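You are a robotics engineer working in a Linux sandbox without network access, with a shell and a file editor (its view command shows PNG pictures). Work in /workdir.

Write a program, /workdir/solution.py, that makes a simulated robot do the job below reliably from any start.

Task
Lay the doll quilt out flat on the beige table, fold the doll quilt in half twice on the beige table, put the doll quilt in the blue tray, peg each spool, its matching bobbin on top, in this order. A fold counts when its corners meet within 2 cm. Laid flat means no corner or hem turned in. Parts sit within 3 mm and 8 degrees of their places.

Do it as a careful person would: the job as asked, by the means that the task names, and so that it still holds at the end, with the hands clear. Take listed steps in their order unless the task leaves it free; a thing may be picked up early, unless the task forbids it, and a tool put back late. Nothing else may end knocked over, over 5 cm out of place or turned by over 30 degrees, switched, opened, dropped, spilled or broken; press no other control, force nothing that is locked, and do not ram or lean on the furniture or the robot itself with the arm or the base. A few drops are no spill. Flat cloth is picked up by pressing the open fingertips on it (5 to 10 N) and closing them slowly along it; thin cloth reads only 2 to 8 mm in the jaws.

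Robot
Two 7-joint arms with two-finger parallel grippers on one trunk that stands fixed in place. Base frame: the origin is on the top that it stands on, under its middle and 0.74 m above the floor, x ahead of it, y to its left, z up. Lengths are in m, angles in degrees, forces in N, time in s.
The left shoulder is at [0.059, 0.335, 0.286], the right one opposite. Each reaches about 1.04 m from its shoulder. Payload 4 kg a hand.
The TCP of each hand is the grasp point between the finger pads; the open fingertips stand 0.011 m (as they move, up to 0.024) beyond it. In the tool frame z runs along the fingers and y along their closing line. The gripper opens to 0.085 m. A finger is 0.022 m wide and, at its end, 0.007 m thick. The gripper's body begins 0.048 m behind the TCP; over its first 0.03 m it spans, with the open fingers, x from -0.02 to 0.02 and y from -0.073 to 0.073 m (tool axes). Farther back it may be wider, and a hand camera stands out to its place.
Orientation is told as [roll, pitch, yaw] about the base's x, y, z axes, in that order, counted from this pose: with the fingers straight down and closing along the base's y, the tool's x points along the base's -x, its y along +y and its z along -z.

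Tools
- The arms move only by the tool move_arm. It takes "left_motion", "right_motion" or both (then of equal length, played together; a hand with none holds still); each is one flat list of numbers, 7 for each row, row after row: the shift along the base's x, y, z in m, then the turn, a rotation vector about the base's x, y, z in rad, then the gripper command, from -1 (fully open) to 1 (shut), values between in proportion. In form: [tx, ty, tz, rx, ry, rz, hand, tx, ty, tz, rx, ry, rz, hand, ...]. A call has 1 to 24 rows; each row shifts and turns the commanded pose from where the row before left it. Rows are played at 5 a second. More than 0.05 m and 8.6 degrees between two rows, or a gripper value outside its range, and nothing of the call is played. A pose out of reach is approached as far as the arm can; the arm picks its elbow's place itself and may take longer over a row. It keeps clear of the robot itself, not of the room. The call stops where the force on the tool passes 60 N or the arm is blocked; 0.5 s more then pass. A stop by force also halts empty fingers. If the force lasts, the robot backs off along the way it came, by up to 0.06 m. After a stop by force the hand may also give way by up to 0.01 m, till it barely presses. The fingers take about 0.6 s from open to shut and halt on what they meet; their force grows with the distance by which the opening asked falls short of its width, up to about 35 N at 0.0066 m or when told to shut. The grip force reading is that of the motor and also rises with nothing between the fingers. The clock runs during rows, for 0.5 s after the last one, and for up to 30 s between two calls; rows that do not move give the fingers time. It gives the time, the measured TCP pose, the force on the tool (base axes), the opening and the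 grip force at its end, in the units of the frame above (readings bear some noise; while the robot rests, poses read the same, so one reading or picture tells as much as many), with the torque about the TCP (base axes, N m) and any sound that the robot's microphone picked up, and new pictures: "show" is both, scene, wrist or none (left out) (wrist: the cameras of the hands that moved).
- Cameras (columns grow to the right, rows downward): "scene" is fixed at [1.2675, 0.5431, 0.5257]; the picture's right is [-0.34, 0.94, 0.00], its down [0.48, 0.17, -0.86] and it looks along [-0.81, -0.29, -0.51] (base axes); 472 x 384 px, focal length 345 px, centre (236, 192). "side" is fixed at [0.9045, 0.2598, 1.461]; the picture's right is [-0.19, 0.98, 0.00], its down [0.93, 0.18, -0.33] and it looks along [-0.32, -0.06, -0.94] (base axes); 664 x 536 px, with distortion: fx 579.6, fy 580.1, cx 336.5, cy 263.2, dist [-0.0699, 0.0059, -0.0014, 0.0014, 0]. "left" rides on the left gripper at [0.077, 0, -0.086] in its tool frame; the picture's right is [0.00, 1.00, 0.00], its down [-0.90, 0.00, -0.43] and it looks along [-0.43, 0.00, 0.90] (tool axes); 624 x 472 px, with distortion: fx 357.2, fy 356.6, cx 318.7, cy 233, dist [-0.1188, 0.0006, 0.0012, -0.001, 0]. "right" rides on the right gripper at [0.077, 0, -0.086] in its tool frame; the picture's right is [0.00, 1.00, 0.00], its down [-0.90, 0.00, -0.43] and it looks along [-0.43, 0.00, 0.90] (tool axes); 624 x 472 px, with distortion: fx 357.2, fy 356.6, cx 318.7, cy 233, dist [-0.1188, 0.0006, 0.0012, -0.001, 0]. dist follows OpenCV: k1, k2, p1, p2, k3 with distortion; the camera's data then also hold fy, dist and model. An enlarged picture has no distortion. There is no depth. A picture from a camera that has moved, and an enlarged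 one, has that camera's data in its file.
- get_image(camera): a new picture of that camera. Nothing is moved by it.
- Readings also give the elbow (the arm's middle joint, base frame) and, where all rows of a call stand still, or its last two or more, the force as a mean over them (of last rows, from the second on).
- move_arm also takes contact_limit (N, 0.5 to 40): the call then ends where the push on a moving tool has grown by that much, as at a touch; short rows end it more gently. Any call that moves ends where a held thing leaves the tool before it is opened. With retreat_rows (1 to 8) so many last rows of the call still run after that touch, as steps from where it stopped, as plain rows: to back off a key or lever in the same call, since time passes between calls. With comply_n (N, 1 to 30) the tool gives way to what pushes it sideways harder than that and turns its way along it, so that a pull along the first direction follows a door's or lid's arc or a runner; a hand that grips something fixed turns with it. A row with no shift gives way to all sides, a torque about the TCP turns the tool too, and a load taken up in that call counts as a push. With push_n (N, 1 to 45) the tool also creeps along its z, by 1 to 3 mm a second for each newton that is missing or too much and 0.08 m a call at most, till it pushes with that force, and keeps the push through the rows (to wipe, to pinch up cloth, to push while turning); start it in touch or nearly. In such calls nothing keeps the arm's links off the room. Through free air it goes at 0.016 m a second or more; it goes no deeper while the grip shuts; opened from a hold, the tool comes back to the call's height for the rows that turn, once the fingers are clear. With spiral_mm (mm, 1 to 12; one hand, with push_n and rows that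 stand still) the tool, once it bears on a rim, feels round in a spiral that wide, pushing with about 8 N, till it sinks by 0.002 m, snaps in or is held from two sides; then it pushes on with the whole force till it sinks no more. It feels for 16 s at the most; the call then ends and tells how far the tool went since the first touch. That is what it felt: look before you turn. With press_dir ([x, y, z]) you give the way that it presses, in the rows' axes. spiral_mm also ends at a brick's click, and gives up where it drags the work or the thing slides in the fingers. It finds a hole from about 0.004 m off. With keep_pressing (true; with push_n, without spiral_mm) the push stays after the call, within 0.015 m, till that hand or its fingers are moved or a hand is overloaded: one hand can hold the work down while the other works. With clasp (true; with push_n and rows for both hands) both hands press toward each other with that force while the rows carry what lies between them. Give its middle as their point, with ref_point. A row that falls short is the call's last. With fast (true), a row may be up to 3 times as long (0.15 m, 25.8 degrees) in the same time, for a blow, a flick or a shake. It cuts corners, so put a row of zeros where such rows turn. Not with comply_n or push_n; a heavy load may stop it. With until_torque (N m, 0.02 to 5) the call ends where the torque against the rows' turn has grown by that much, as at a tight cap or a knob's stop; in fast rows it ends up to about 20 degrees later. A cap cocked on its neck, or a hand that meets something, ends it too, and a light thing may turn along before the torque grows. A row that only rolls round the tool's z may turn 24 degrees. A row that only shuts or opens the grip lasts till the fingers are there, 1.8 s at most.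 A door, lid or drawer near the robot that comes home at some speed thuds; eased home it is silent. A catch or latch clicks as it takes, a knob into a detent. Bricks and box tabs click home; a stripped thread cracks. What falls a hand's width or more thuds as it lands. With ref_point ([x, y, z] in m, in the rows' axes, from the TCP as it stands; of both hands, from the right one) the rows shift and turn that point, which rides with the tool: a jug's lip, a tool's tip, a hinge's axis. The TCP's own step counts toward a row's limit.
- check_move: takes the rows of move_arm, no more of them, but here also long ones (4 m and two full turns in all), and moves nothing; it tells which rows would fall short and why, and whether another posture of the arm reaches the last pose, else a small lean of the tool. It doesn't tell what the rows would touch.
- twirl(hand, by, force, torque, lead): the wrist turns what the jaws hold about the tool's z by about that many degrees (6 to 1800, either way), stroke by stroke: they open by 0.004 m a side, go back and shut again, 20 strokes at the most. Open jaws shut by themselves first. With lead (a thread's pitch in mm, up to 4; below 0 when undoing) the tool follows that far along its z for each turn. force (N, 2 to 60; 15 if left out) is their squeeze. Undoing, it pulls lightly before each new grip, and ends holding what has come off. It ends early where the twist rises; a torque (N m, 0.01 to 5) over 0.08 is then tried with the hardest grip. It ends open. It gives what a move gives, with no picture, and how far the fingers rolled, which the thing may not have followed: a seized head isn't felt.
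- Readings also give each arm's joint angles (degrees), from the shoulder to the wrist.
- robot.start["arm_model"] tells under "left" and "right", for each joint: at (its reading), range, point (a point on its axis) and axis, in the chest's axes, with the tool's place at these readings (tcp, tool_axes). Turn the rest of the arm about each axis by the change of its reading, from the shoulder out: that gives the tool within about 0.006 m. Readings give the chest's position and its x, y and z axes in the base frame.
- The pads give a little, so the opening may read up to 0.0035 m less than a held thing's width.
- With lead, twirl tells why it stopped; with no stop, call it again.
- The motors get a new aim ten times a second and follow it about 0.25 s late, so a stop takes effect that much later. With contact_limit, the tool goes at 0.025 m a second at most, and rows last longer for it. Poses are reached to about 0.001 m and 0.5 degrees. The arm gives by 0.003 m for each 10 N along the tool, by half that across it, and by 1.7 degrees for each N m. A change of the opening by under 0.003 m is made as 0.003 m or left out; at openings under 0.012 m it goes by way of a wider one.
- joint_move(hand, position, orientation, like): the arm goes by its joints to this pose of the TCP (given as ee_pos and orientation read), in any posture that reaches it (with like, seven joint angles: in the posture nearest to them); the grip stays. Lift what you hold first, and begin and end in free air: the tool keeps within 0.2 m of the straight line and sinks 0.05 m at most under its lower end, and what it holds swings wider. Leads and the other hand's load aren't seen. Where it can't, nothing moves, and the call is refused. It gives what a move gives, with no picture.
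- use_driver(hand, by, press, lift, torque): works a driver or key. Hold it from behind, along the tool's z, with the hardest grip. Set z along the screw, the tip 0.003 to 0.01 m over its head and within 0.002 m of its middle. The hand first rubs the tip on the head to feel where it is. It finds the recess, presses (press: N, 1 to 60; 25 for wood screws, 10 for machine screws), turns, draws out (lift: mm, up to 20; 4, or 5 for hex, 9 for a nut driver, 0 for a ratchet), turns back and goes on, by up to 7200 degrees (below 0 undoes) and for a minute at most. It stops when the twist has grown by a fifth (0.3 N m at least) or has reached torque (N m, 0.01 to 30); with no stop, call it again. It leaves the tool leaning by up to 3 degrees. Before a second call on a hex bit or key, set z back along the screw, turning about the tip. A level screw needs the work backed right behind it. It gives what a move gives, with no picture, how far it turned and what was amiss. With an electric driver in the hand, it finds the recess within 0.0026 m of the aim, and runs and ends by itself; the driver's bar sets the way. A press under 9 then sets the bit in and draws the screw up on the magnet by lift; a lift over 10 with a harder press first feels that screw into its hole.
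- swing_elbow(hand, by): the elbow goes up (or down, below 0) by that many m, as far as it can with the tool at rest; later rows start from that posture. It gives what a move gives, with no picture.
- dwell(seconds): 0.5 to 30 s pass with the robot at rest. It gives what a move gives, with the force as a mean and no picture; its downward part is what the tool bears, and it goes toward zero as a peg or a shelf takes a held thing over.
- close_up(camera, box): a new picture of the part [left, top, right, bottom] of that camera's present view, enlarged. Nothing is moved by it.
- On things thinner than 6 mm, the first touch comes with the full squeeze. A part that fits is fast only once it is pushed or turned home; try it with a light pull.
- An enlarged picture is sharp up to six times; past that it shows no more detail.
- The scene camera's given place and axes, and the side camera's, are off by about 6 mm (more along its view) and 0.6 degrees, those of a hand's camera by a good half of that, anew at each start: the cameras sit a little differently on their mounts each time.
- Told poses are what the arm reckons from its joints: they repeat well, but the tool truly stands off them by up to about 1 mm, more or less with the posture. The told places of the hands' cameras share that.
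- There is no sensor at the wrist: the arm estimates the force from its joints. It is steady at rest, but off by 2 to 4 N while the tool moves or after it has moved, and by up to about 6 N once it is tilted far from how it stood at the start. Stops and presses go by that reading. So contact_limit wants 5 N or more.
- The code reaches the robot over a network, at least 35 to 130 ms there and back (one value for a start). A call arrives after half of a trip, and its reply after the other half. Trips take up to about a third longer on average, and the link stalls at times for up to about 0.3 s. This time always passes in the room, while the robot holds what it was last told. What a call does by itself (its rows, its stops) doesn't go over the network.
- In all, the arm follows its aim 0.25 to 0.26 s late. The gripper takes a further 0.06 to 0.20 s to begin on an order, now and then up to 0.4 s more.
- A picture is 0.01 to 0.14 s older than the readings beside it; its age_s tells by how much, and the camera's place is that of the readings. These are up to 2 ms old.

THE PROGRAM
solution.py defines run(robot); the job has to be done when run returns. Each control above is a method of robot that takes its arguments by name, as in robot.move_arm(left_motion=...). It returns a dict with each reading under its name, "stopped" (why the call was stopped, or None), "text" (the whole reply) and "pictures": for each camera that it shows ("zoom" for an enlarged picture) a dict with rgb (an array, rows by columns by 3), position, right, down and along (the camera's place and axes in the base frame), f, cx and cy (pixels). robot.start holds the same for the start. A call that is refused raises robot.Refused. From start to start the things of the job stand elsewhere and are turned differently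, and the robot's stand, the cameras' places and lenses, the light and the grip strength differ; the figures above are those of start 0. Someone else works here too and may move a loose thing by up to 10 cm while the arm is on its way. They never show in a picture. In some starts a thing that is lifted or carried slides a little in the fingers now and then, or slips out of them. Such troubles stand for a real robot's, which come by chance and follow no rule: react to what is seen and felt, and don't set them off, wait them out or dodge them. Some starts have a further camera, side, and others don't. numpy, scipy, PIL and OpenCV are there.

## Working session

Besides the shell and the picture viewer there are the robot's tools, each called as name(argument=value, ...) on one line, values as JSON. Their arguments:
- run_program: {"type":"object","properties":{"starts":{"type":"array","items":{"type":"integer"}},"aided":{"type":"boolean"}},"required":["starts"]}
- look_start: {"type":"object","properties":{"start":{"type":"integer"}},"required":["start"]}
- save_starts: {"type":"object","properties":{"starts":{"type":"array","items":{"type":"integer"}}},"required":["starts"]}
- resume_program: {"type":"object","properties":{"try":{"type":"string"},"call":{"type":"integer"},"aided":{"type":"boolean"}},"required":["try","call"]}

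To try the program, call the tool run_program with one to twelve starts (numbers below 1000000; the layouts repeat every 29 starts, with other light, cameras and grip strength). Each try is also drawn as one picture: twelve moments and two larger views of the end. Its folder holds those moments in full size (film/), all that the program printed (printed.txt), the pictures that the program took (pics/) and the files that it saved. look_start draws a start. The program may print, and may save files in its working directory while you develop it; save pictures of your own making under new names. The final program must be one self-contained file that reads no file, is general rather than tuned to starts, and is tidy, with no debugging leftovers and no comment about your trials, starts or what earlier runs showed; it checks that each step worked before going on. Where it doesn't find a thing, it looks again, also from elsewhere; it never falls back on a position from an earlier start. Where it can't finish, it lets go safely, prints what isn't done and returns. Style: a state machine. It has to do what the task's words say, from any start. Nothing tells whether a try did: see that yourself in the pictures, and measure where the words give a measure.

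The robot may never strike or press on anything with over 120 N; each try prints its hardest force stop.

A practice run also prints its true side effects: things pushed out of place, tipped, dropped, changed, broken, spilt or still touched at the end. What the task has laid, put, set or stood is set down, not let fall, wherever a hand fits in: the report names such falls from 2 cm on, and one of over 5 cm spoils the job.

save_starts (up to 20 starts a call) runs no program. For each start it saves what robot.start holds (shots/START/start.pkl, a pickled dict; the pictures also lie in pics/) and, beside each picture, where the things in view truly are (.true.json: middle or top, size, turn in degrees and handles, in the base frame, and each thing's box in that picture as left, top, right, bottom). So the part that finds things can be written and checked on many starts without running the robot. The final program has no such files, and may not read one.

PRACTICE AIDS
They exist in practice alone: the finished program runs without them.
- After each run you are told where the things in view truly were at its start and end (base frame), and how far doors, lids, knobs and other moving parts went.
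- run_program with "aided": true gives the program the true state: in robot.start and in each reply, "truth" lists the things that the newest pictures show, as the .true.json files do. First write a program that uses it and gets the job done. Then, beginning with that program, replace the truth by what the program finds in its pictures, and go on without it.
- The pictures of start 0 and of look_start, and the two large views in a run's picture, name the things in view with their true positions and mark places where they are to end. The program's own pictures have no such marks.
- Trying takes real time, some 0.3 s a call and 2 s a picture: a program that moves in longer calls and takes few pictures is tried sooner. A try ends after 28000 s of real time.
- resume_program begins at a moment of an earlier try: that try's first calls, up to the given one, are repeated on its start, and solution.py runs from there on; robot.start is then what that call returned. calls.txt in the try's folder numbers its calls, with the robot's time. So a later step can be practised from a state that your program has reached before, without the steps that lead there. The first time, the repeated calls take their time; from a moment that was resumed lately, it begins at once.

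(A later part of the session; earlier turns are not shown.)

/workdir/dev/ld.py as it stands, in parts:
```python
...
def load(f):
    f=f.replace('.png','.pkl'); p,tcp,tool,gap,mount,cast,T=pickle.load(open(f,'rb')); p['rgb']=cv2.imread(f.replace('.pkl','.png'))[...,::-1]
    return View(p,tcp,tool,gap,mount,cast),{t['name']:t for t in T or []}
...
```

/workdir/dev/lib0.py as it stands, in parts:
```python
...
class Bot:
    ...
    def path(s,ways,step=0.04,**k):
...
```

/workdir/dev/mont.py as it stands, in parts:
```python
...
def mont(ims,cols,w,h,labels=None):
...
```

run_program(starts=[0,3,5,9,13,16,18,26], aided=true)

```text
start 0: the program ran to its end; ended at 298 s after 149 calls; force stops 0; side effects: none; picture: runs/027_start0/film.png
truly, at the start (base frame, m): doll quilt middle [0.53, 0.477, 0.019], its own corners [[0.569, 0.499, 0.003], [0.582, 0.421, 0.001], [0.423, 0.541, 0.001], [0.497, 0.623, 0.001]], 26% lying open; beige table top [0.172, 0.082, 0.0], turned 45.0 degrees; basket top [0.26, -0.167, 0.004], turned 35.0 degrees; peg stand middle [0.693, 0.369, 0.042], turned 70.0 degrees; teal quilting spool middle [0.627, 0.167, 0.022], turned -77.0 degrees; teal bobbin middle [0.885, 0.338, 0.006], turned -5.0 degrees; orange quilting spool middle [0.774, 0.284, 0.03], turned 47.0 degrees; orange bobbin middle [0.785, 0.217, 0.014], turned 47.0 degrees; blue tray middle [0.26, -0.167, 0.02], turned 35.0 degrees
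truly, at the end (base frame, m): doll quilt middle [0.453, 0.145, 0.001], its own corners [[0.459, 0.378, 0.001], [0.643, 0.169, 0.001], [0.417, -0.054, 0.001], [0.226, 0.144, 0.006]], 90% lying open; beige table top [0.172, 0.082, 0.0], turned 45.0 degrees; basket top [0.26, -0.167, 0.004], turned 35.0 degrees; peg stand middle [0.693, 0.369, 0.042], turned 70.0 degrees; teal quilting spool middle [0.362, 0.712, 0.022], turned -25.0 degrees; teal bobbin middle [0.885, 0.338, 0.006], turned -5.0 degrees; orange quilting spool middle [0.774, 0.284, 0.03], turned 47.0 degrees; orange bobbin middle [0.785, 0.217, 0.014], turned 47.0 degrees; blue tray middle [0.26, -0.167, 0.02], turned 35.0 degrees
Not done: lay the quilt out flat; fold the quilt in half; fold the quilt in half again; put the quilt in the tray; see that the quilt lies folded in the tray; peg the spools and bobbins; see that the spools and bobbins sit on their pegs

start 3: the program ran to its end; ended at 306 s after 141 calls; force stops 0; side effects: none; picture: runs/027_start3/film.png
truly, at the start (base frame, m): doll quilt middle [0.556, 0.447, 0.018], its own corners [[0.602, 0.45, 0.001], [0.617, 0.371, 0.001], [0.421, 0.398, 0.001], [0.503, 0.602, 0.001]], 33% lying open; beige table top [0.172, 0.082, 0.0], turned 45.0 degrees; basket top [0.268, -0.142, 0.004], turned 47.0 degrees; peg stand middle [0.683, 0.322, 0.042], turned 47.0 degrees; teal quilting spool middle [0.73, 0.183, 0.03], turned 53.0 degrees; teal bobbin middle [0.792, 0.423, 0.006], turned -108.0 degrees; orange quilting spool middle [0.779, 0.28, 0.03], turned 44.0 degrees; orange bobbin middle [0.786, 0.212, 0.014], turned 44.0 degrees; blue tray middle [0.268, -0.142, 0.02], turned 47.0 degrees
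truly, at the end (base frame, m): doll quilt middle [0.467, 0.15, 0.003], its own corners [[0.496, 0.353, 0.001], [0.262, 0.162, 0.001], [0.448, -0.058, 0.004], [0.659, 0.158, 0.001]], 80% lying open; beige table top [0.172, 0.082, 0.0], turned 45.0 degrees; basket top [0.268, -0.142, 0.004], turned 47.0 degrees; peg stand middle [0.683, 0.322, 0.042], turned 47.0 degrees; teal quilting spool middle [0.73, 0.183, 0.03], turned 53.0 degrees; teal bobbin middle [0.792, 0.423, 0.006], turned -108.0 degrees; orange quilting spool middle [0.779, 0.28, 0.03], turned 44.0 degrees; orange bobbin middle [0.786, 0.212, 0.014], turned 44.0 degrees; blue tray middle [0.268, -0.142, 0.02], turned 47.0 degrees
Not done: lay the quilt out flat; fold the quilt in half; fold the quilt in half again; put the quilt in the tray; see that the quilt lies folded in the tray; peg the spools and bobbins; see that the spools and bobbins sit on their pegs

start 5: the program ran to its end; ended at 305 s after 135 calls; force stops 0; side effects: none; picture: runs/027_start5/film.png
truly, at the start (base frame, m): doll quilt middle [0.518, 0.475, 0.017], its own corners [[0.559, 0.481, 0.001], [0.547, 0.397, 0.001], [0.402, 0.548, 0.001], [0.576, 0.619, 0.002]], 29% lying open; beige table top [0.172, 0.082, 0.0], turned 45.0 degrees; basket top [0.269, -0.157, 0.004], turned 45.0 degrees; peg stand middle [0.685, 0.319, 0.042], turned 40.0 degrees; teal quilting spool middle [0.717, 0.188, 0.03], turned 56.0 degrees; teal bobbin middle [0.655, 0.472, 0.006], turned 141.0 degrees; orange quilting spool middle [0.776, 0.282, 0.03], turned 45.0 degrees; orange bobbin middle [0.784, 0.214, 0.014], turned 45.0 degrees; blue tray middle [0.269, -0.157, 0.02], turned 45.0 degrees
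truly, at the end (base frame, m): doll quilt middle [0.412, 0.114, 0.007], its own corners [[0.47, 0.171, 0.01], [0.401, -0.056, 0.001], [0.376, 0.172, 0.001], [0.42, 0.308, 0.001]], 61% lying open; beige table top [0.172, 0.082, 0.0], turned 45.0 degrees; basket top [0.269, -0.157, 0.004], turned 45.0 degrees; peg stand middle [0.685, 0.319, 0.042], turned 40.0 degrees; teal quilting spool middle [0.717, 0.188, 0.03], turned 56.0 degrees; teal bobbin middle [0.655, 0.472, 0.006], turned 141.0 degrees; orange quilting spool middle [0.776, 0.282, 0.03], turned 45.0 degrees; orange bobbin middle [0.784, 0.214, 0.014], turned 45.0 degrees; blue tray middle [0.269, -0.157, 0.02], turned 45.0 degrees
Not done: lay the quilt out flat; fold the quilt in half; fold the quilt in half again; put the quilt in the tray; see that the quilt lies folded in the tray; peg the spools and bobbins; see that the spools and bobbins sit on their pegs

start 9: the program ran to its end; ended at 329 s after 160 calls; force stops 0; side effects: none; picture: runs/027_start9/film.png
truly, at the start (base frame, m): doll quilt middle [0.567, 0.51, 0.017], its own corners [[0.605, 0.537, 0.001], [0.624, 0.43, 0.001], [0.422, 0.529, 0.001], [0.551, 0.659, 0.002]], 27% lying open; beige table top [0.172, 0.082, 0.0], turned 45.0 degrees; basket top [0.211, -0.131, 0.004], turned 77.0 degrees; peg stand middle [0.634, 0.337, 0.042], turned 59.0 degrees; teal quilting spool middle [0.751, 0.199, 0.03], turned 72.0 degrees; teal bobbin middle [0.732, 0.279, 0.014], turned 52.0 degrees; orange quilting spool middle [0.778, 0.296, 0.03], turned 48.0 degrees; orange bobbin middle [0.79, 0.229, 0.014], turned 48.0 degrees; blue tray middle [0.211, -0.131, 0.02], turned 77.0 degrees
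truly, at the end (base frame, m): doll quilt middle [0.407, 0.106, 0.01], its own corners [[0.593, 0.106, 0.004], [0.41, 0.006, 0.001], [0.33, 0.201, 0.004], [0.439, 0.259, 0.007]], 54% lying open; beige table top [0.172, 0.082, 0.0], turned 45.0 degrees; basket top [0.211, -0.131, 0.004], turned 77.0 degrees; peg stand middle [0.634, 0.337, 0.042], turned 59.0 degrees; teal quilting spool middle [0.751, 0.199, 0.03], turned 72.0 degrees; teal bobbin middle [0.732, 0.279, 0.014], turned 52.0 degrees; orange quilting spool middle [0.778, 0.296, 0.03], turned 48.0 degrees; orange bobbin middle [0.79, 0.229, 0.014], turned 48.0 degrees; blue tray middle [0.211, -0.131, 0.02], turned 77.0 degrees
Not done: lay the quilt out flat; fold the quilt in half; fold the quilt in half again; put the quilt in the tray; see that the quilt lies folded in the tray; peg the spools and bobbins; see that the spools and bobbins sit on their pegs

start 13: the program ran to its end; ended at 266 s after 127 calls; force stops 0; side effects: none; picture: runs/027_start13/film.png
truly, at the start (base frame, m): doll quilt middle [0.503, 0.514, 0.017], its own corners [[0.537, 0.526, 0.001], [0.531, 0.442, 0.001], [0.372, 0.6, 0.001], [0.54, 0.656, 0.001]], 28% lying open; beige table top [0.172, 0.082, 0.0], turned 45.0 degrees; basket top [0.206, -0.147, 0.004], turned 24.0 degrees; peg stand middle [0.668, 0.347, 0.042], turned 54.0 degrees; teal quilting spool middle [0.77, 0.444, 0.022], turned -152.0 degrees; teal bobbin middle [0.769, 0.169, 0.014], turned 176.0 degrees; orange quilting spool middle [0.779, 0.284, 0.03], turned 45.0 degrees; orange bobbin middle [0.787, 0.217, 0.014], turned 45.0 degrees; blue tray middle [0.206, -0.147, 0.02], turned 24.0 degrees
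truly, at the end (base frame, m): doll quilt middle [0.418, 0.172, 0.001], its own corners [[0.592, 0.238, 0.002], [0.357, 0.002, 0.001], [0.348, 0.001, 0.001], [0.589, 0.235, 0.001]], 52% lying open; beige table top [0.172, 0.082, 0.0], turned 45.0 degrees; basket top [0.206, -0.147, 0.004], turned 24.0 degrees; peg stand middle [0.668, 0.347, 0.042], turned 54.0 degrees; teal quilting spool middle [0.77, 0.444, 0.022], turned -152.0 degrees; teal bobbin middle [0.769, 0.169, 0.014], turned 176.0 degrees; orange quilting spool middle [0.779, 0.284, 0.03], turned 45.0 degrees; orange bobbin middle [0.787, 0.217, 0.014], turned 45.0 degrees; blue tray middle [0.206, -0.147, 0.02], turned 24.0 degrees
Not done: lay the quilt out flat; fold the quilt in half; fold the quilt in half again; put the quilt in the tray; see that the quilt lies folded in the tray; peg the spools and bobbins; see that the spools and bobbins sit on their pegs

start 16: the program ran to its end; ended at 305 s after 140 calls; force stops 0; side effects: none; picture: runs/027_start16/film.png
truly, at the start (base frame, m): doll quilt middle [0.526, 0.501, 0.019], its own corners [[0.588, 0.483, 0.001], [0.531, 0.417, 0.001], [0.411, 0.535, 0.001], [0.577, 0.657, 0.002]], 28% lying open; beige table top [0.172, 0.082, 0.0], turned 45.0 degrees; basket top [0.217, -0.188, 0.004], turned 62.0 degrees; peg stand middle [0.675, 0.341, 0.042], turned 30.0 degrees; teal quilting spool middle [0.908, 0.259, 0.022], turned -46.0 degrees; teal bobbin middle [0.707, 0.24, 0.014], turned 112.0 degrees; orange quilting spool middle [0.779, 0.289, 0.03], turned 45.0 degrees; orange bobbin middle [0.787, 0.221, 0.014], turned 45.0 degrees; blue tray middle [0.217, -0.188, 0.02], turned 62.0 degrees
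truly, at the end (base frame, m): doll quilt middle [0.395, 0.214, 0.002], its own corners [[0.16, 0.206, 0.001], [0.392, 0.43, 0.012], [0.6, 0.216, 0.029], [0.406, -0.012, 0.007]], 95% lying open; beige table top [0.172, 0.082, 0.0], turned 45.0 degrees; basket top [0.217, -0.188, 0.004], turned 62.0 degrees; peg stand middle [0.675, 0.341, 0.042], turned 30.0 degrees; teal quilting spool middle [0.908, 0.259, 0.022], turned -46.0 degrees; teal bobbin middle [0.707, 0.24, 0.014], turned 112.0 degrees; orange quilting spool middle [0.779, 0.289, 0.03], turned 45.0 degrees; orange bobbin middle [0.787, 0.221, 0.014], turned 45.0 degrees; blue tray middle [0.217, -0.188, 0.02], turned 62.0 degrees
lay the quilt out flat: the right hand has no cloth
Not done: lay the quilt out flat; fold the quilt in half; fold the quilt in half again; put the quilt in the tray; see that the quilt lies folded in the tray; peg the spools and bobbins; see that the spools and bobbins sit on their pegs

start 18: the program ran to its end; ended at 299 s after 143 calls; force stops 0; side effects: none; picture: runs/027_start18/film.png
truly, at the start (base frame, m): doll quilt middle [0.553, 0.446, 0.021], its own corners [[0.593, 0.469, 0.001], [0.584, 0.377, 0.001], [0.448, 0.509, 0.003], [0.599, 0.592, 0.002]], 29% lying open; beige table top [0.172, 0.082, 0.0], turned 45.0 degrees; basket top [0.236, -0.192, 0.004], turned 39.0 degrees; peg stand middle [0.682, 0.361, 0.042], turned 35.0 degrees; teal quilting spool middle [0.782, 0.363, 0.013], turned -161.0 degrees; teal bobbin middle [0.755, 0.162, 0.014], turned -110.0 degrees; orange quilting spool middle [0.782, 0.283, 0.03], turned 40.0 degrees; orange bobbin middle [0.784, 0.215, 0.014], turned 40.0 degrees; blue tray middle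 [0.236, -0.192, 0.02], turned 39.0 degrees
truly, at the end (base frame, m): doll quilt middle [0.423, 0.183, 0.001], its own corners [[0.19, 0.184, 0.001], [0.427, 0.406, 0.012], [0.653, 0.178, 0.001], [0.42, -0.048, 0.001]], 99% lying open; beige table top [0.172, 0.082, 0.0], turned 45.0 degrees; basket top [0.236, -0.192, 0.004], turned 39.0 degrees; peg stand middle [0.682, 0.361, 0.042], turned 35.0 degrees; teal quilting spool middle [0.782, 0.363, 0.013], turned -161.0 degrees; teal bobbin middle [0.755, 0.162, 0.014], turned -110.0 degrees; orange quilting spool middle [0.782, 0.283, 0.03], turned 40.0 degrees; orange bobbin middle [0.784, 0.215, 0.014], turned 40.0 degrees; blue tray middle [0.236, -0.192, 0.02], turned 39.0 degrees
Not done: lay the quilt out flat; fold the quilt in half; fold the quilt in half again; put the quilt in the tray; see that the quilt lies folded in the tray; peg the spools and bobbins; see that the spools and bobbins sit on their pegs

start 26: the program ran to its end; ended at 278 s after 139 calls; force stops 0; side effects: none; picture: runs/027_start26/film.png
truly, at the start (base frame, m): doll quilt middle [0.52, 0.437, 0.021], its own corners [[0.558, 0.448, 0.001], [0.564, 0.367, 0.001], [0.427, 0.409, 0.001], [0.494, 0.603, 0.003]], 27% lying open; beige table top [0.172, 0.082, 0.0], turned 45.0 degrees; basket top [0.204, -0.148, 0.004], turned 48.0 degrees; peg stand middle [0.68, 0.312, 0.042], turned 47.0 degrees; teal quilting spool middle [0.772, 0.412, 0.022], turned 165.0 degrees; teal bobbin middle [0.826, 0.382, 0.006], turned -26.0 degrees; orange quilting spool middle [0.779, 0.289, 0.03], turned 45.0 degrees; orange bobbin middle [0.787, 0.221, 0.014], turned 45.0 degrees; blue tray middle [0.204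, -0.148, 0.02], turned 48.0 degrees
truly, at the end (base frame, m): doll quilt middle [0.381, 0.213, 0.001], its own corners [[0.149, 0.211, 0.001], [0.382, 0.45, 0.001], [0.593, 0.234, 0.001], [0.36, -0.001, 0.001]], 97% lying open; beige table top [0.172, 0.082, 0.0], turned 45.0 degrees; basket top [0.204, -0.148, 0.004], turned 48.0 degrees; peg stand middle [0.68, 0.312, 0.042], turned 47.0 degrees; teal quilting spool middle [0.772, 0.412, 0.022], turned 165.0 degrees; teal bobbin middle [0.826, 0.382, 0.006], turned -26.0 degrees; orange quilting spool middle [0.779, 0.289, 0.03], turned 45.0 degrees; orange bobbin middle [0.787, 0.221, 0.014], turned 45.0 degrees; blue tray middle [0.204, -0.148, 0.02], turned 48.0 degrees
Not done: lay the quilt out flat; fold the quilt in half; fold the quilt in half again; put the quilt in the tray; see that the quilt lies folded in the tray; peg the spools and bobbins; see that the spools and bobbins sit on their pegs
```

```bash
cd /workdir; dev/fl.sh 027
```

```text
027_start0: SURVEY@0 CLEAR@6 .25 D .43 L(.258,1.0) .86 S .91 S .93 L(.331,1.0) .86 S .92 S .97 S .98F FOLD_ONCE@123 FOLD_TWICE@131 .49 [340x166 8] .48 L(.326,1.0) 297.8 END real 643 calls 149
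027_start13: SURVEY@0 CLEAR@6 .27 D .35 L(.331,0.42) .47 L(.307,0.98) .73 L(.268,0.9) .86 S .95 S .95 L(.33,1.0) .88 S .95 S .97F FOLD_ONCE@115 FOLD_TWICE@123 .49 [342x168 9] 266.3 END real 627 calls 127
027_start16: SURVEY@0 CLEAR@6 .26 D .41 L(.252,1.0) .27 L(.272,0.25) .41 L(.272,0.73) <the right hand has no cloth> .31 D .37 L(.248,0.25) .39 L(.234,0.89) .55 L(.273,1.0) .83 S .91 S 304.9 END real 806 calls 140
027_start18: SURVEY@0 CLEAR@6 .29 D .53 L(.244,1.0) .22 L(.3,0.4) .45 L(.293,1.0) .64 D .42 L(.296,0.25) .56 L(.328,1.0) .86 S .87 L(.32,1.0) .89 S 299.0 END real 744 calls 143
027_start26: SURVEY@0 CLEAR@6 .26 D .56 L(.274,1.0) .60 L(.289,1.0) .86 S .92 S .95 L(.326,1.0) .88 S .89 L(.331,1.0) .89 S .93 S 277.7 END real 606 calls 139
027_start3: SURVEY@0 CLEAR@6 .32 D .33 L(.306,0.09) .32 L(.349,0.06) .36 D .48 L(.264,1.0) .73 L(.299,0.84) .83 S .88 L(.304,1.0) .85 S .88 L(.302,1.0) 305.8 END real 787 calls 141
027_start5: SURVEY@0 CLEAR@6 .28 D .35 L(.262,0.04) .48 L(.244,1.0) .75 L(.263,1.0) .88 S .96 S .98F FOLD_ONCE@84 FOLD_TWICE@92 .49 [336x168 10] .49 L(.331,1.0) .46 L(.323,0.11) .47 D 305.1 END real 799 calls 135
027_start9: SURVEY@0 CLEAR@12 .26 D .48 L(.224,0.74) .24 L(.321,0.1) .52 L(.304,1.0) .81 S .93 S .95F FOLD_ONCE@109 FOLD_TWICE@117 .47 [340x166 9] .47 L(.33,1.0) .37 L(.337,0.05) .28 D 329.2 END real 803 calls 160
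```

```bash
cd /workdir; cat > dev/qm.py <<'EOF'
import sys,glob,cv2,numpy as np
sys.path.insert(0,'/workdir/dev'); from mont import mont
# qm.py run cols size starts... : one row of quilt plans per start
run,cols,size=sys.argv[1],int(sys.argv[2]),int(sys.argv[3]); ims=[];lab=[]
for s in sys.argv[4:]:
    s,_,skip=s.partition(':'); fs=sorted(glob.glob('/workdir/runs/%s_start%s/q*.jpg'%(run,s)))[int(skip or 0):][:cols]
    ims+=[cv2.imread(f)[15:-15,15:-15] for f in fs]+[np.zeros((9,9,3),np.uint8)]*(cols-len(fs)); lab+=[s+' '+f[-7:-4] for f in fs]+['']*(cols-len(fs))
cv2.imwrite('/tmp/m.png',mont(ims,cols,size,size,lab))
EOF
python3 dev/qm.py 027 9 220 0:1 13:1 16:1 18:1 26:1 3:1 9:1; cat dev/e12.py | head -40
```

```text
U,V=dirn(45),dirn(135); M=np.array([0.44,0.18])
def view(b,tag,M=M):
    b.mv('left',dict(p=[0.48,0.5,0.25],yaw=-135))
    look(b,'right',M,-135,tag,0.4); b.rep('view '+tag,[])
    C,c=b.Q(); return C[:,:2],c[:2]
def letgo(b,hs,T=None,gap=0.05):
    k=lambda h: dict(tilt=T[h]) if T else {}
    b.move({h:[dict(gap=gap,**k(h)),k(h),k(h),dict(p=at(b.pos(h)[:2],0.11),**k(h))] for h in hs}); b.rep('released',hs)
def duo(b,G,Y,T,w):
    b.move({h:[dict(p=at(G[h]+T[h]*-0.01,0.2),yaw=Y[h],tilt=T[h],gap=w),dict(p=at(G[h],0.1),tilt=T[h]),dict(p=at(G[h],0.036),tilt=T[h])] for h in HS})
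    b.move({h:[dict(p=at(G[h],0.005),tilt=T[h])] for h in G},step=0.005,contact_limit=6); b.rep('touch')
    b.raw({h:[[0,0,0,0,0,0,x] for x in np.linspace(b.grip[h],1,5)[1:]]+[[0,0,0,0,0,0,1]] for h in G},push_n=7); b.rep('closed')

def uv(b,tag):
    C,c=b.Q(); D=(C-C[2])*1000
    log(tag,'rel c2 (u,v,z):',[(int(d[:2]@U),int(d[:2]@V),int(d[2])) for d in D])

def run(robot):
    b=Bot2(robot)
    C,c=b.Q(); C=C[:,:2]; c=c[:2]
    A=(C[0]+C[3])/2; B=(C[1]+C[2])/2; e=unit(A-B); n=np.array([-e[1],e[0]]); n*=np.sign(n@(c-A))
    m=(A+B)/2; G={'right':m+n*0.018,'left':m+n*0.146}
    Y={'left':ang(n)+180,'right':ang(n)+180}
    T={'left':-n*8,'right':n*10}
    b.move({h:[dict(p=at(G[h]+T[h]*-0.01,0.15),yaw=Y[h],tilt=T[h],gap=0.06)] for h in HS})
    duo(b,G,Y,T,0.06); uv(b,'closed')
    m=(G['left']+G['right'])/2; a0=ang(n)
    def P(c,z,a=45,lean=0):
        n=dirn(a); f=dirn(a-90)
        return dict(p=at(c+n*0.064,z),yaw=a+180,tilt=-n*8-f*lean),dict(p=at(c-n*0.064,z),yaw=a+180,tilt=n*10-f*lean)
    pair(b,[P(m,0.05,a0),P(m,0.22,a0),P(M+V*0.03,0.22,105),P(M+V*0.09,0.22,75),P(M+V*0.14,0.22,45)],0.04); uv(b,'hang'); b.rep('hang')
    pair(b,[P(M+V*0.14,0.19,45,35),P(M+V*0.09,0.15,45,35),P(M+V*0.0,0.065,45,35),P(M-V*0.03,0.055,45,35)],0.03); uv(b,'drag'); b.pic('right',tag='1'); b.rep('x')
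    pair(b,[P(M-V*0.04,0.04,45,35)],0.03); uv(b,'low')
    T={h:P(M,0,45,35)[i]['tilt'] for i,h in enumerate(HS)}
    b.move({h:[dict(gap=0.03,tilt=T[h]),dict(tilt=T[h]),dict(tilt=T[h]),dict(p=at(b.pos(h)[:2]-V*0.05,0.07),tilt=T[h]),dict(p=at(b.pos(h)[:2]-V*0.06,0.15),tilt=T[h])] for h in HS}); uv(b,'released')
    b.move({'left':[dict(p=[0.55,0.35,0.2])],'right':[dict(p=[0.4,0.0,0.2])]})
    C,c=view(b,'2')
    b.mv('right',dict(p=[0.5,-0.3,0.25]))
    k=C.mean(0); d=unit(c-k); g=k+d*0.06
    pinch2(b,{'left':g},{'left':easy_yaw('left',g,ang(d)-90)},{'left':d*0.0},w=0.08); uv(b,'pinched'); b.pic('left',tag='3')
```

View /tmp/m.png

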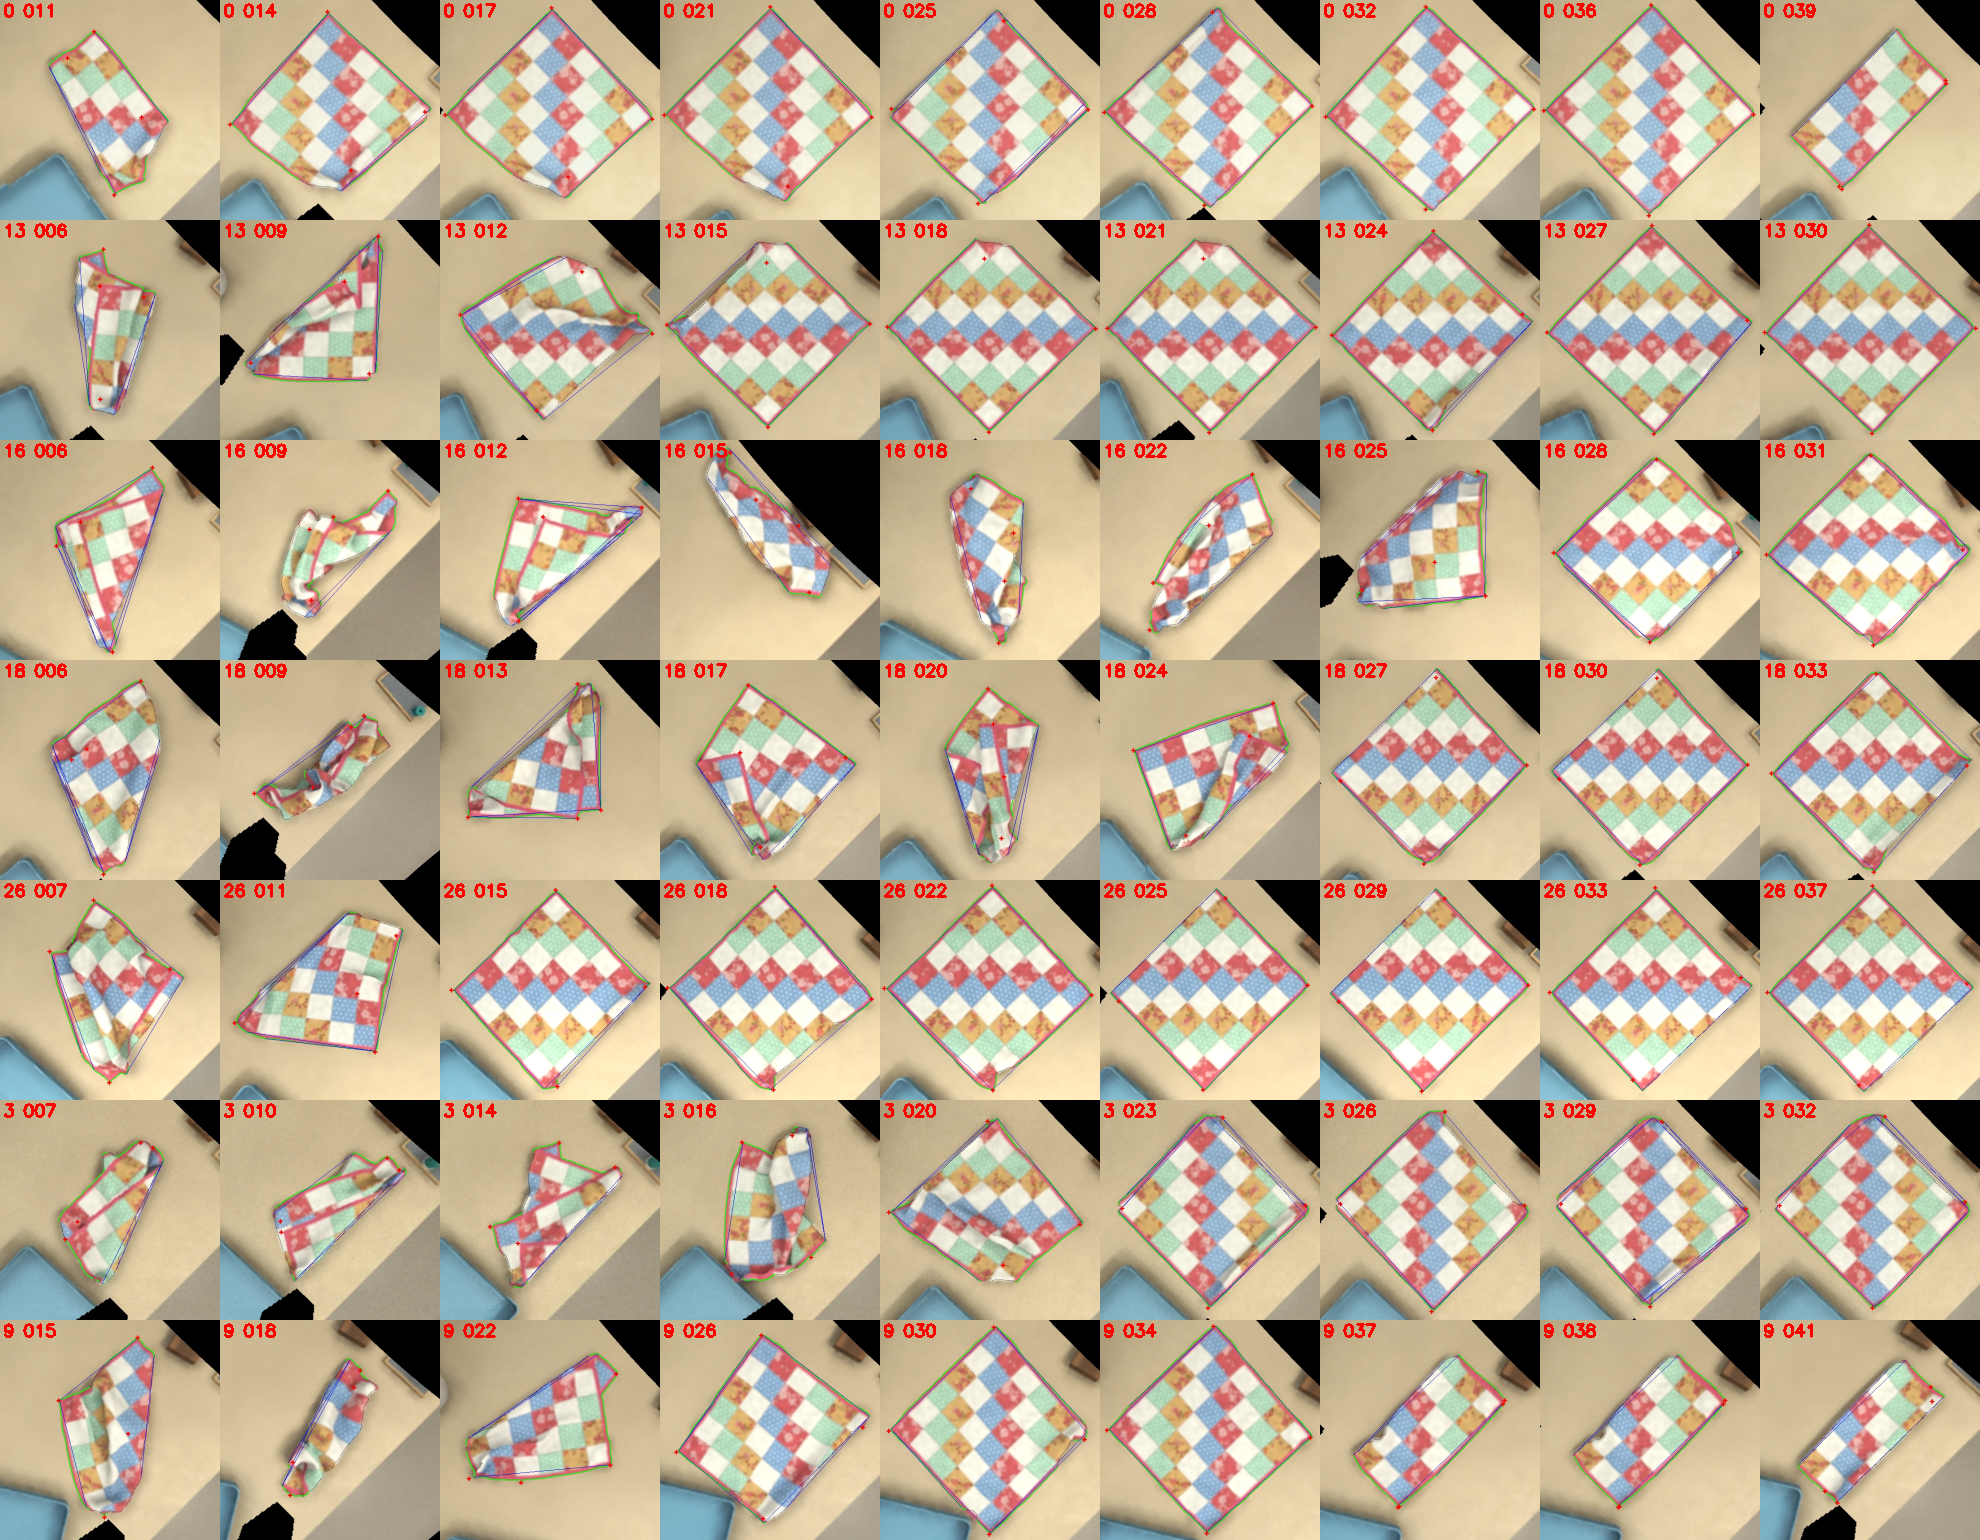

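```bash
cd /workdir; python3 - <<'EOF'
import pickle
s=pickle.load(open('shots/0/start.pkl','rb'))
for h in('left','right'): print([j['range'] for j in s['arm_model'][h]['joints']] if 'joints' in s['arm_model'][h] else s['arm_model'][h])
EOF
f(){ awk -v a=$2 -v b=$3 '$1>a && $1<b' runs/027_start$1/log.txt | grep -v -E "pic|drift|mount|touch" | cut -c1-175; }; f 18 36 75; echo; f 16 95 135; grep -A3 FOLD_TWICE runs/027_start0/log.txt | cut -c1-200
```

```text
{'at': [-8.93, 22.85, 31.24, 85.63, -12.05, 74.9, -138.64], 'range': [[-175.0, 175.0], [-126.0, 126.0], [-175.0, 175.0], [2.0, 145.0], [-175.0, 175.0], [-117.0, 117.0], [-175.0, 175.0]], 'point': [[0.06, 0.33, -0.1283], [0.0592, 0.3353, 0.0], [0.1389, 0.3543, 0.1939], [0.2234, 0.3621, 0.3865], [0.3784, 0.49, 0.3309], [0.4553, 0.5574, 0.3033], [0.4554, 0.5572, 0.1358]], 'axis': [[0.0, 0.0, -1.0], [-0.1552, 0.9879, 0.0], [0.3835, 0.0603, 0.9216], [-0.6049, 0.7704, 0.2014], [0.725, 0.6374, -0.2608], [-0.6603, 0.751, -0.0002], [-0.0001, -0.0003, -1.0]], 'slides': [False, False, False, False, False, False, False], 'tcp': [0.4554, 0.5572, -0.0062], 'tool_axes': [[-1.0, 0.0006, 0.0001], [0.0006, 1.0, -0.0003], [-0.0001, -0.0003, -1.0]]}
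{'at': [-44.15, 46.47, -82.93, 90.89, 46.3, 84.29, 138.29], 'range': [[-175.0, 175.0], [-126.0, 126.0], [-175.0, 175.0], [2.0, 145.0], [-175.0, 175.0], [-117.0, 117.0], [-175.0, 175.0]], 'point': [[0.06, -0.33, -0.1283], [0.0563, -0.3339, 0.0], [0.1613, -0.4447, 0.1449], [0.2681, -0.5473, 0.2944], [0.4206, -0.406, 0.2782], [0.4993, -0.3359, 0.2676], [0.4991, -0.3358, 0.1001]], 'axis': [[0.0, 0.0, 1.0], [0.6966, 0.7175, 0.0], [-0.5202, 0.505, -0.6887], [-0.4047, 0.5644, 0.7195], [-0.7439, -0.6608, 0.0999], [-0.6641, 0.7476, 0.0003], [0.0006, 0.0001, 1.0]], 'slides': [False, False, False, False, False, False, False], 'tcp': [0.499, -0.3358, -0.0419], 'tool_axes': [[-1.0, 0.0017, 0.0006], [0.0017, 1.0, -0.0001], [-0.0006, -0.0001, -1.0]]}
  36.5    hanging gaps [0.0018, 0.0851] Fz [0.1, -0.3] Q [(566, 16, 164), (671, 19, 30), (591, 18, 196), (605, 7, 431)] open 0.16 top 0.460 pair 236 all 407
  43.5    released gaps [0.0504, 0.0851] Fz [-0.2, -0.3] Q [(382, -116, 1), (614, -101, 6), (423, -123, 3), (252, -346, 1)] open 0.55 top 0.032 pair 265 all 438
  43.5 == FLATTEN  real 102 calls 17 j3 [-5.2, -70.9] elbow v -0.066
  51.4 quilt area 0.538 flat False box [0.2532 0.3691] 21.9 hem 0.33 Q [(382, -116, 1), (614, -101, 6), (423, -123, 3), (252, -346, 1)] open 0.55 top 0.032 pair 265 all 438
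  51.4 SPREAD 0.244 1.0 [(np.float64(0.588), np.float64(-0.123), np.float64(-1.7631535916975842)), (np.float64(0.39), np.float64(-0.097), np.float64(2.2039419896219794))]
  60.2    closed gaps [0.0021, 0.0038] Fz [9.4, 9.9] Q [(383, -125, 0), (611, -140, 7), (425, -131, 1), (250, -346, 1)] open 0.46 top 0.031 pair 258 all 416
  64.5    carried gaps [0.0021, 0.0035] Fz [2.4, 0.0] Q [(355, -342, 355), (577, -328, 355), (551, -334, 80), (260, -340, 111)] open 0.13 top 0.396 pair 276 all 401
  65.4 stretch 0.2 0.211
  66.4    carried gaps [0.0021, 0.0035] Fz [-0.3, 1.4] Q [(351, -375, 328), (578, -342, 341), (562, -366, 66), (255, -386, 84)] open 0.14 top 0.369 pair 276 all 416
  70.6    released gaps [0.05, 0.05] Fz [0.1, 0.8] Q [(371, -379, 27), (564, -346, 7), (527, -344, 1), (269, -296, 1)] open 0.23 top 0.075 pair 133 all 299
  70.6 == FLATTEN  real 173 calls 31 j3 [-1.9, -37.4] elbow v -0.081

  95.7    carried gaps [0.0036, 0.0048] Fz [0.5, -0.8] Q [(593, -49, 358), (487, 43, 277), (306, -37, 362), (443, 40, 209)] open 0.19 top 0.400 pair 220 all 287
  99.0 stretch 0.217 0.304
 103.9    carried gaps [0.0036, 0.0032] Fz [1.0, 0.8] Q [(640, -370, 9), (455, -224, 12), (263, -358, 5), (444, -157, 19)] open 0.40 top 0.036 pair 271 all 377
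 106.7    released gaps [0.0503, 0.0503] Fz [-0.2, -0.8] Q [(626, -363, 1), (456, -223, 10), (254, -349, 11), (446, -155, 18)] open 0.43 top 0.034 pair 273 all 373
 106.7 == FLATTEN  real 284 calls 45 j3 [4.4, 14.5] elbow v -0.073
 112.7 quilt area 0.413 flat False box [0.3966 0.2096] 40.6 hem 0.52 Q [(626, -363, 1), (456, -223, 10), (254, -349, 11), (446, -155, 18)] open 0.43 top 0.034 pair 273 all 373
 112.7 SPREAD 0.272 0.73 [(np.float64(0.587), np.float64(-0.368), np.float64(0.0)), (np.float64(0.436), np.float64(-0.195), np.float64(0.0))]
 124.8    closed gaps [0.0032, 0.0041] Fz [7.7, 10.1] Q [(594, -383, 1), (452, -223, 17), (255, -349, 10), (416, -178, 1)] open 0.40 top 0.035 pair 235 all 341
 130.6    carried gaps [0.0027, 0.0024] Fz [0.0, 0.5] Q [(596, -329, 358), (612, -371, 143), (317, -324, 86), (315, -324, 357)] open 0.14 top 0.389 pair 271 all 390
 133.8    STOP stopped in row 14 (right hand): the held thing left the tool; the commanded pose is now the measured one
 133.8 stretch 0.224 0.325
 262.4 == FOLD_TWICE  real 558 calls 131 j3 [18.9, -16.6] elbow v 0.059
 266.2    pic v039_right
 266.2 quilt area 0.491 flat False box [0.3395 0.1664] 45.2 hem 0.67 Q [(588, -244, 1), (583, -250, 1), (253, -252, 1), (253, -243, 1)] open 0.50 top 0.017 pair 8 all 335
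 266.2 == FLATTEN  real 564 calls 134 j3 [23.0, -15.7] elbow v 0.106
```

```bash
cd /workdir; for d in runs/027_*; do echo -n "$d "; grep -E "stretch|quilt area|STOP" $d/log.txt | awk '/stretch/{printf "(%s>%s)", $3,$4; f=1} /STOP/{printf "!"} /quilt area/{if(f) printf "%s ", $4; f=0}'; echo; done; grep -h -o "j3 \[[^]]*\]" runs/027_start{0,3}/log.txt | tr '\n' ' '
```

```text
runs/027_start0 (0.217>0.232)0.860 (0.288>0.292)0.868 (0.28>0.292)
runs/027_start13 (0.287>0.344)0.479 (0.25>0.273)0.738 (0.218>0.221)0.862 (0.285>0.291)0.885 
runs/027_start16 (0.211>0.227)0.274 (0.217>0.304)0.413 !(0.224>0.325)0.315 (0.201>0.235)0.395 (0.187>0.222)0.553 (0.225>0.265)0.831 
runs/027_start18 (0.2>0.211)0.225 (0.255>0.369)0.452 (0.251>0.266)0.649 (0.248>0.268)0.565 (0.283>0.292)0.864 (0.279>0.288)0.894 
runs/027_start26 (0.227>0.289)0.601 (0.248>0.266)0.867 (0.283>0.292)0.886 (0.286>0.291)0.896 
runs/027_start3 (0.267>0.304)0.322 (0.311>0.349)0.361 (0.216>0.229)0.734 (0.25>0.265)0.835 (0.254>0.265)0.852 (0.249>0.258)
runs/027_start5 (0.216>0.231)0.487 (0.201>0.213)0.756 (0.221>0.229)0.882 (0.285>0.296)0.467 (0.275>0.29)0.479 
runs/027_start9 (0.177>0.188)0.240 (0.281>0.359)0.520 (0.259>0.287)0.815 (0.283>0.296)0.377 (0.292>0.301)0.284 
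j3 [31.2, -82.9] j3 [-20.2, -82.9] j3 [17.2, -82.9] j3 [17.2, -82.9] j3 [-3.6, -82.9] j3 [28.3, -21.5] j3 [32.1, -26.1] j3 [30.6, -24.4] j3 [27.5, -26.2] j3 [21.9, -23.2] j3 [20.9, -24.1] j3 [21.3, -24.5] j3 [24.0, -8.3] j3 [18.9, -16.6] j3 [23.0, -15.7] j3 [27.5, 67.1] j3 [-22.9, 67.1] j3 [-22.9, 67.1] j3 [-27.5, 67.1] j3 [-7.8, 16.6] j3 [-4.1, 10.8] j3 [-17.7, 46.8] j3 [-1.4, 27.4] j3 [14.7, -0.7] j3 [16.3, -8.9] j3 [13.8, -6.9] j3 [15.9, -12.9] 
```

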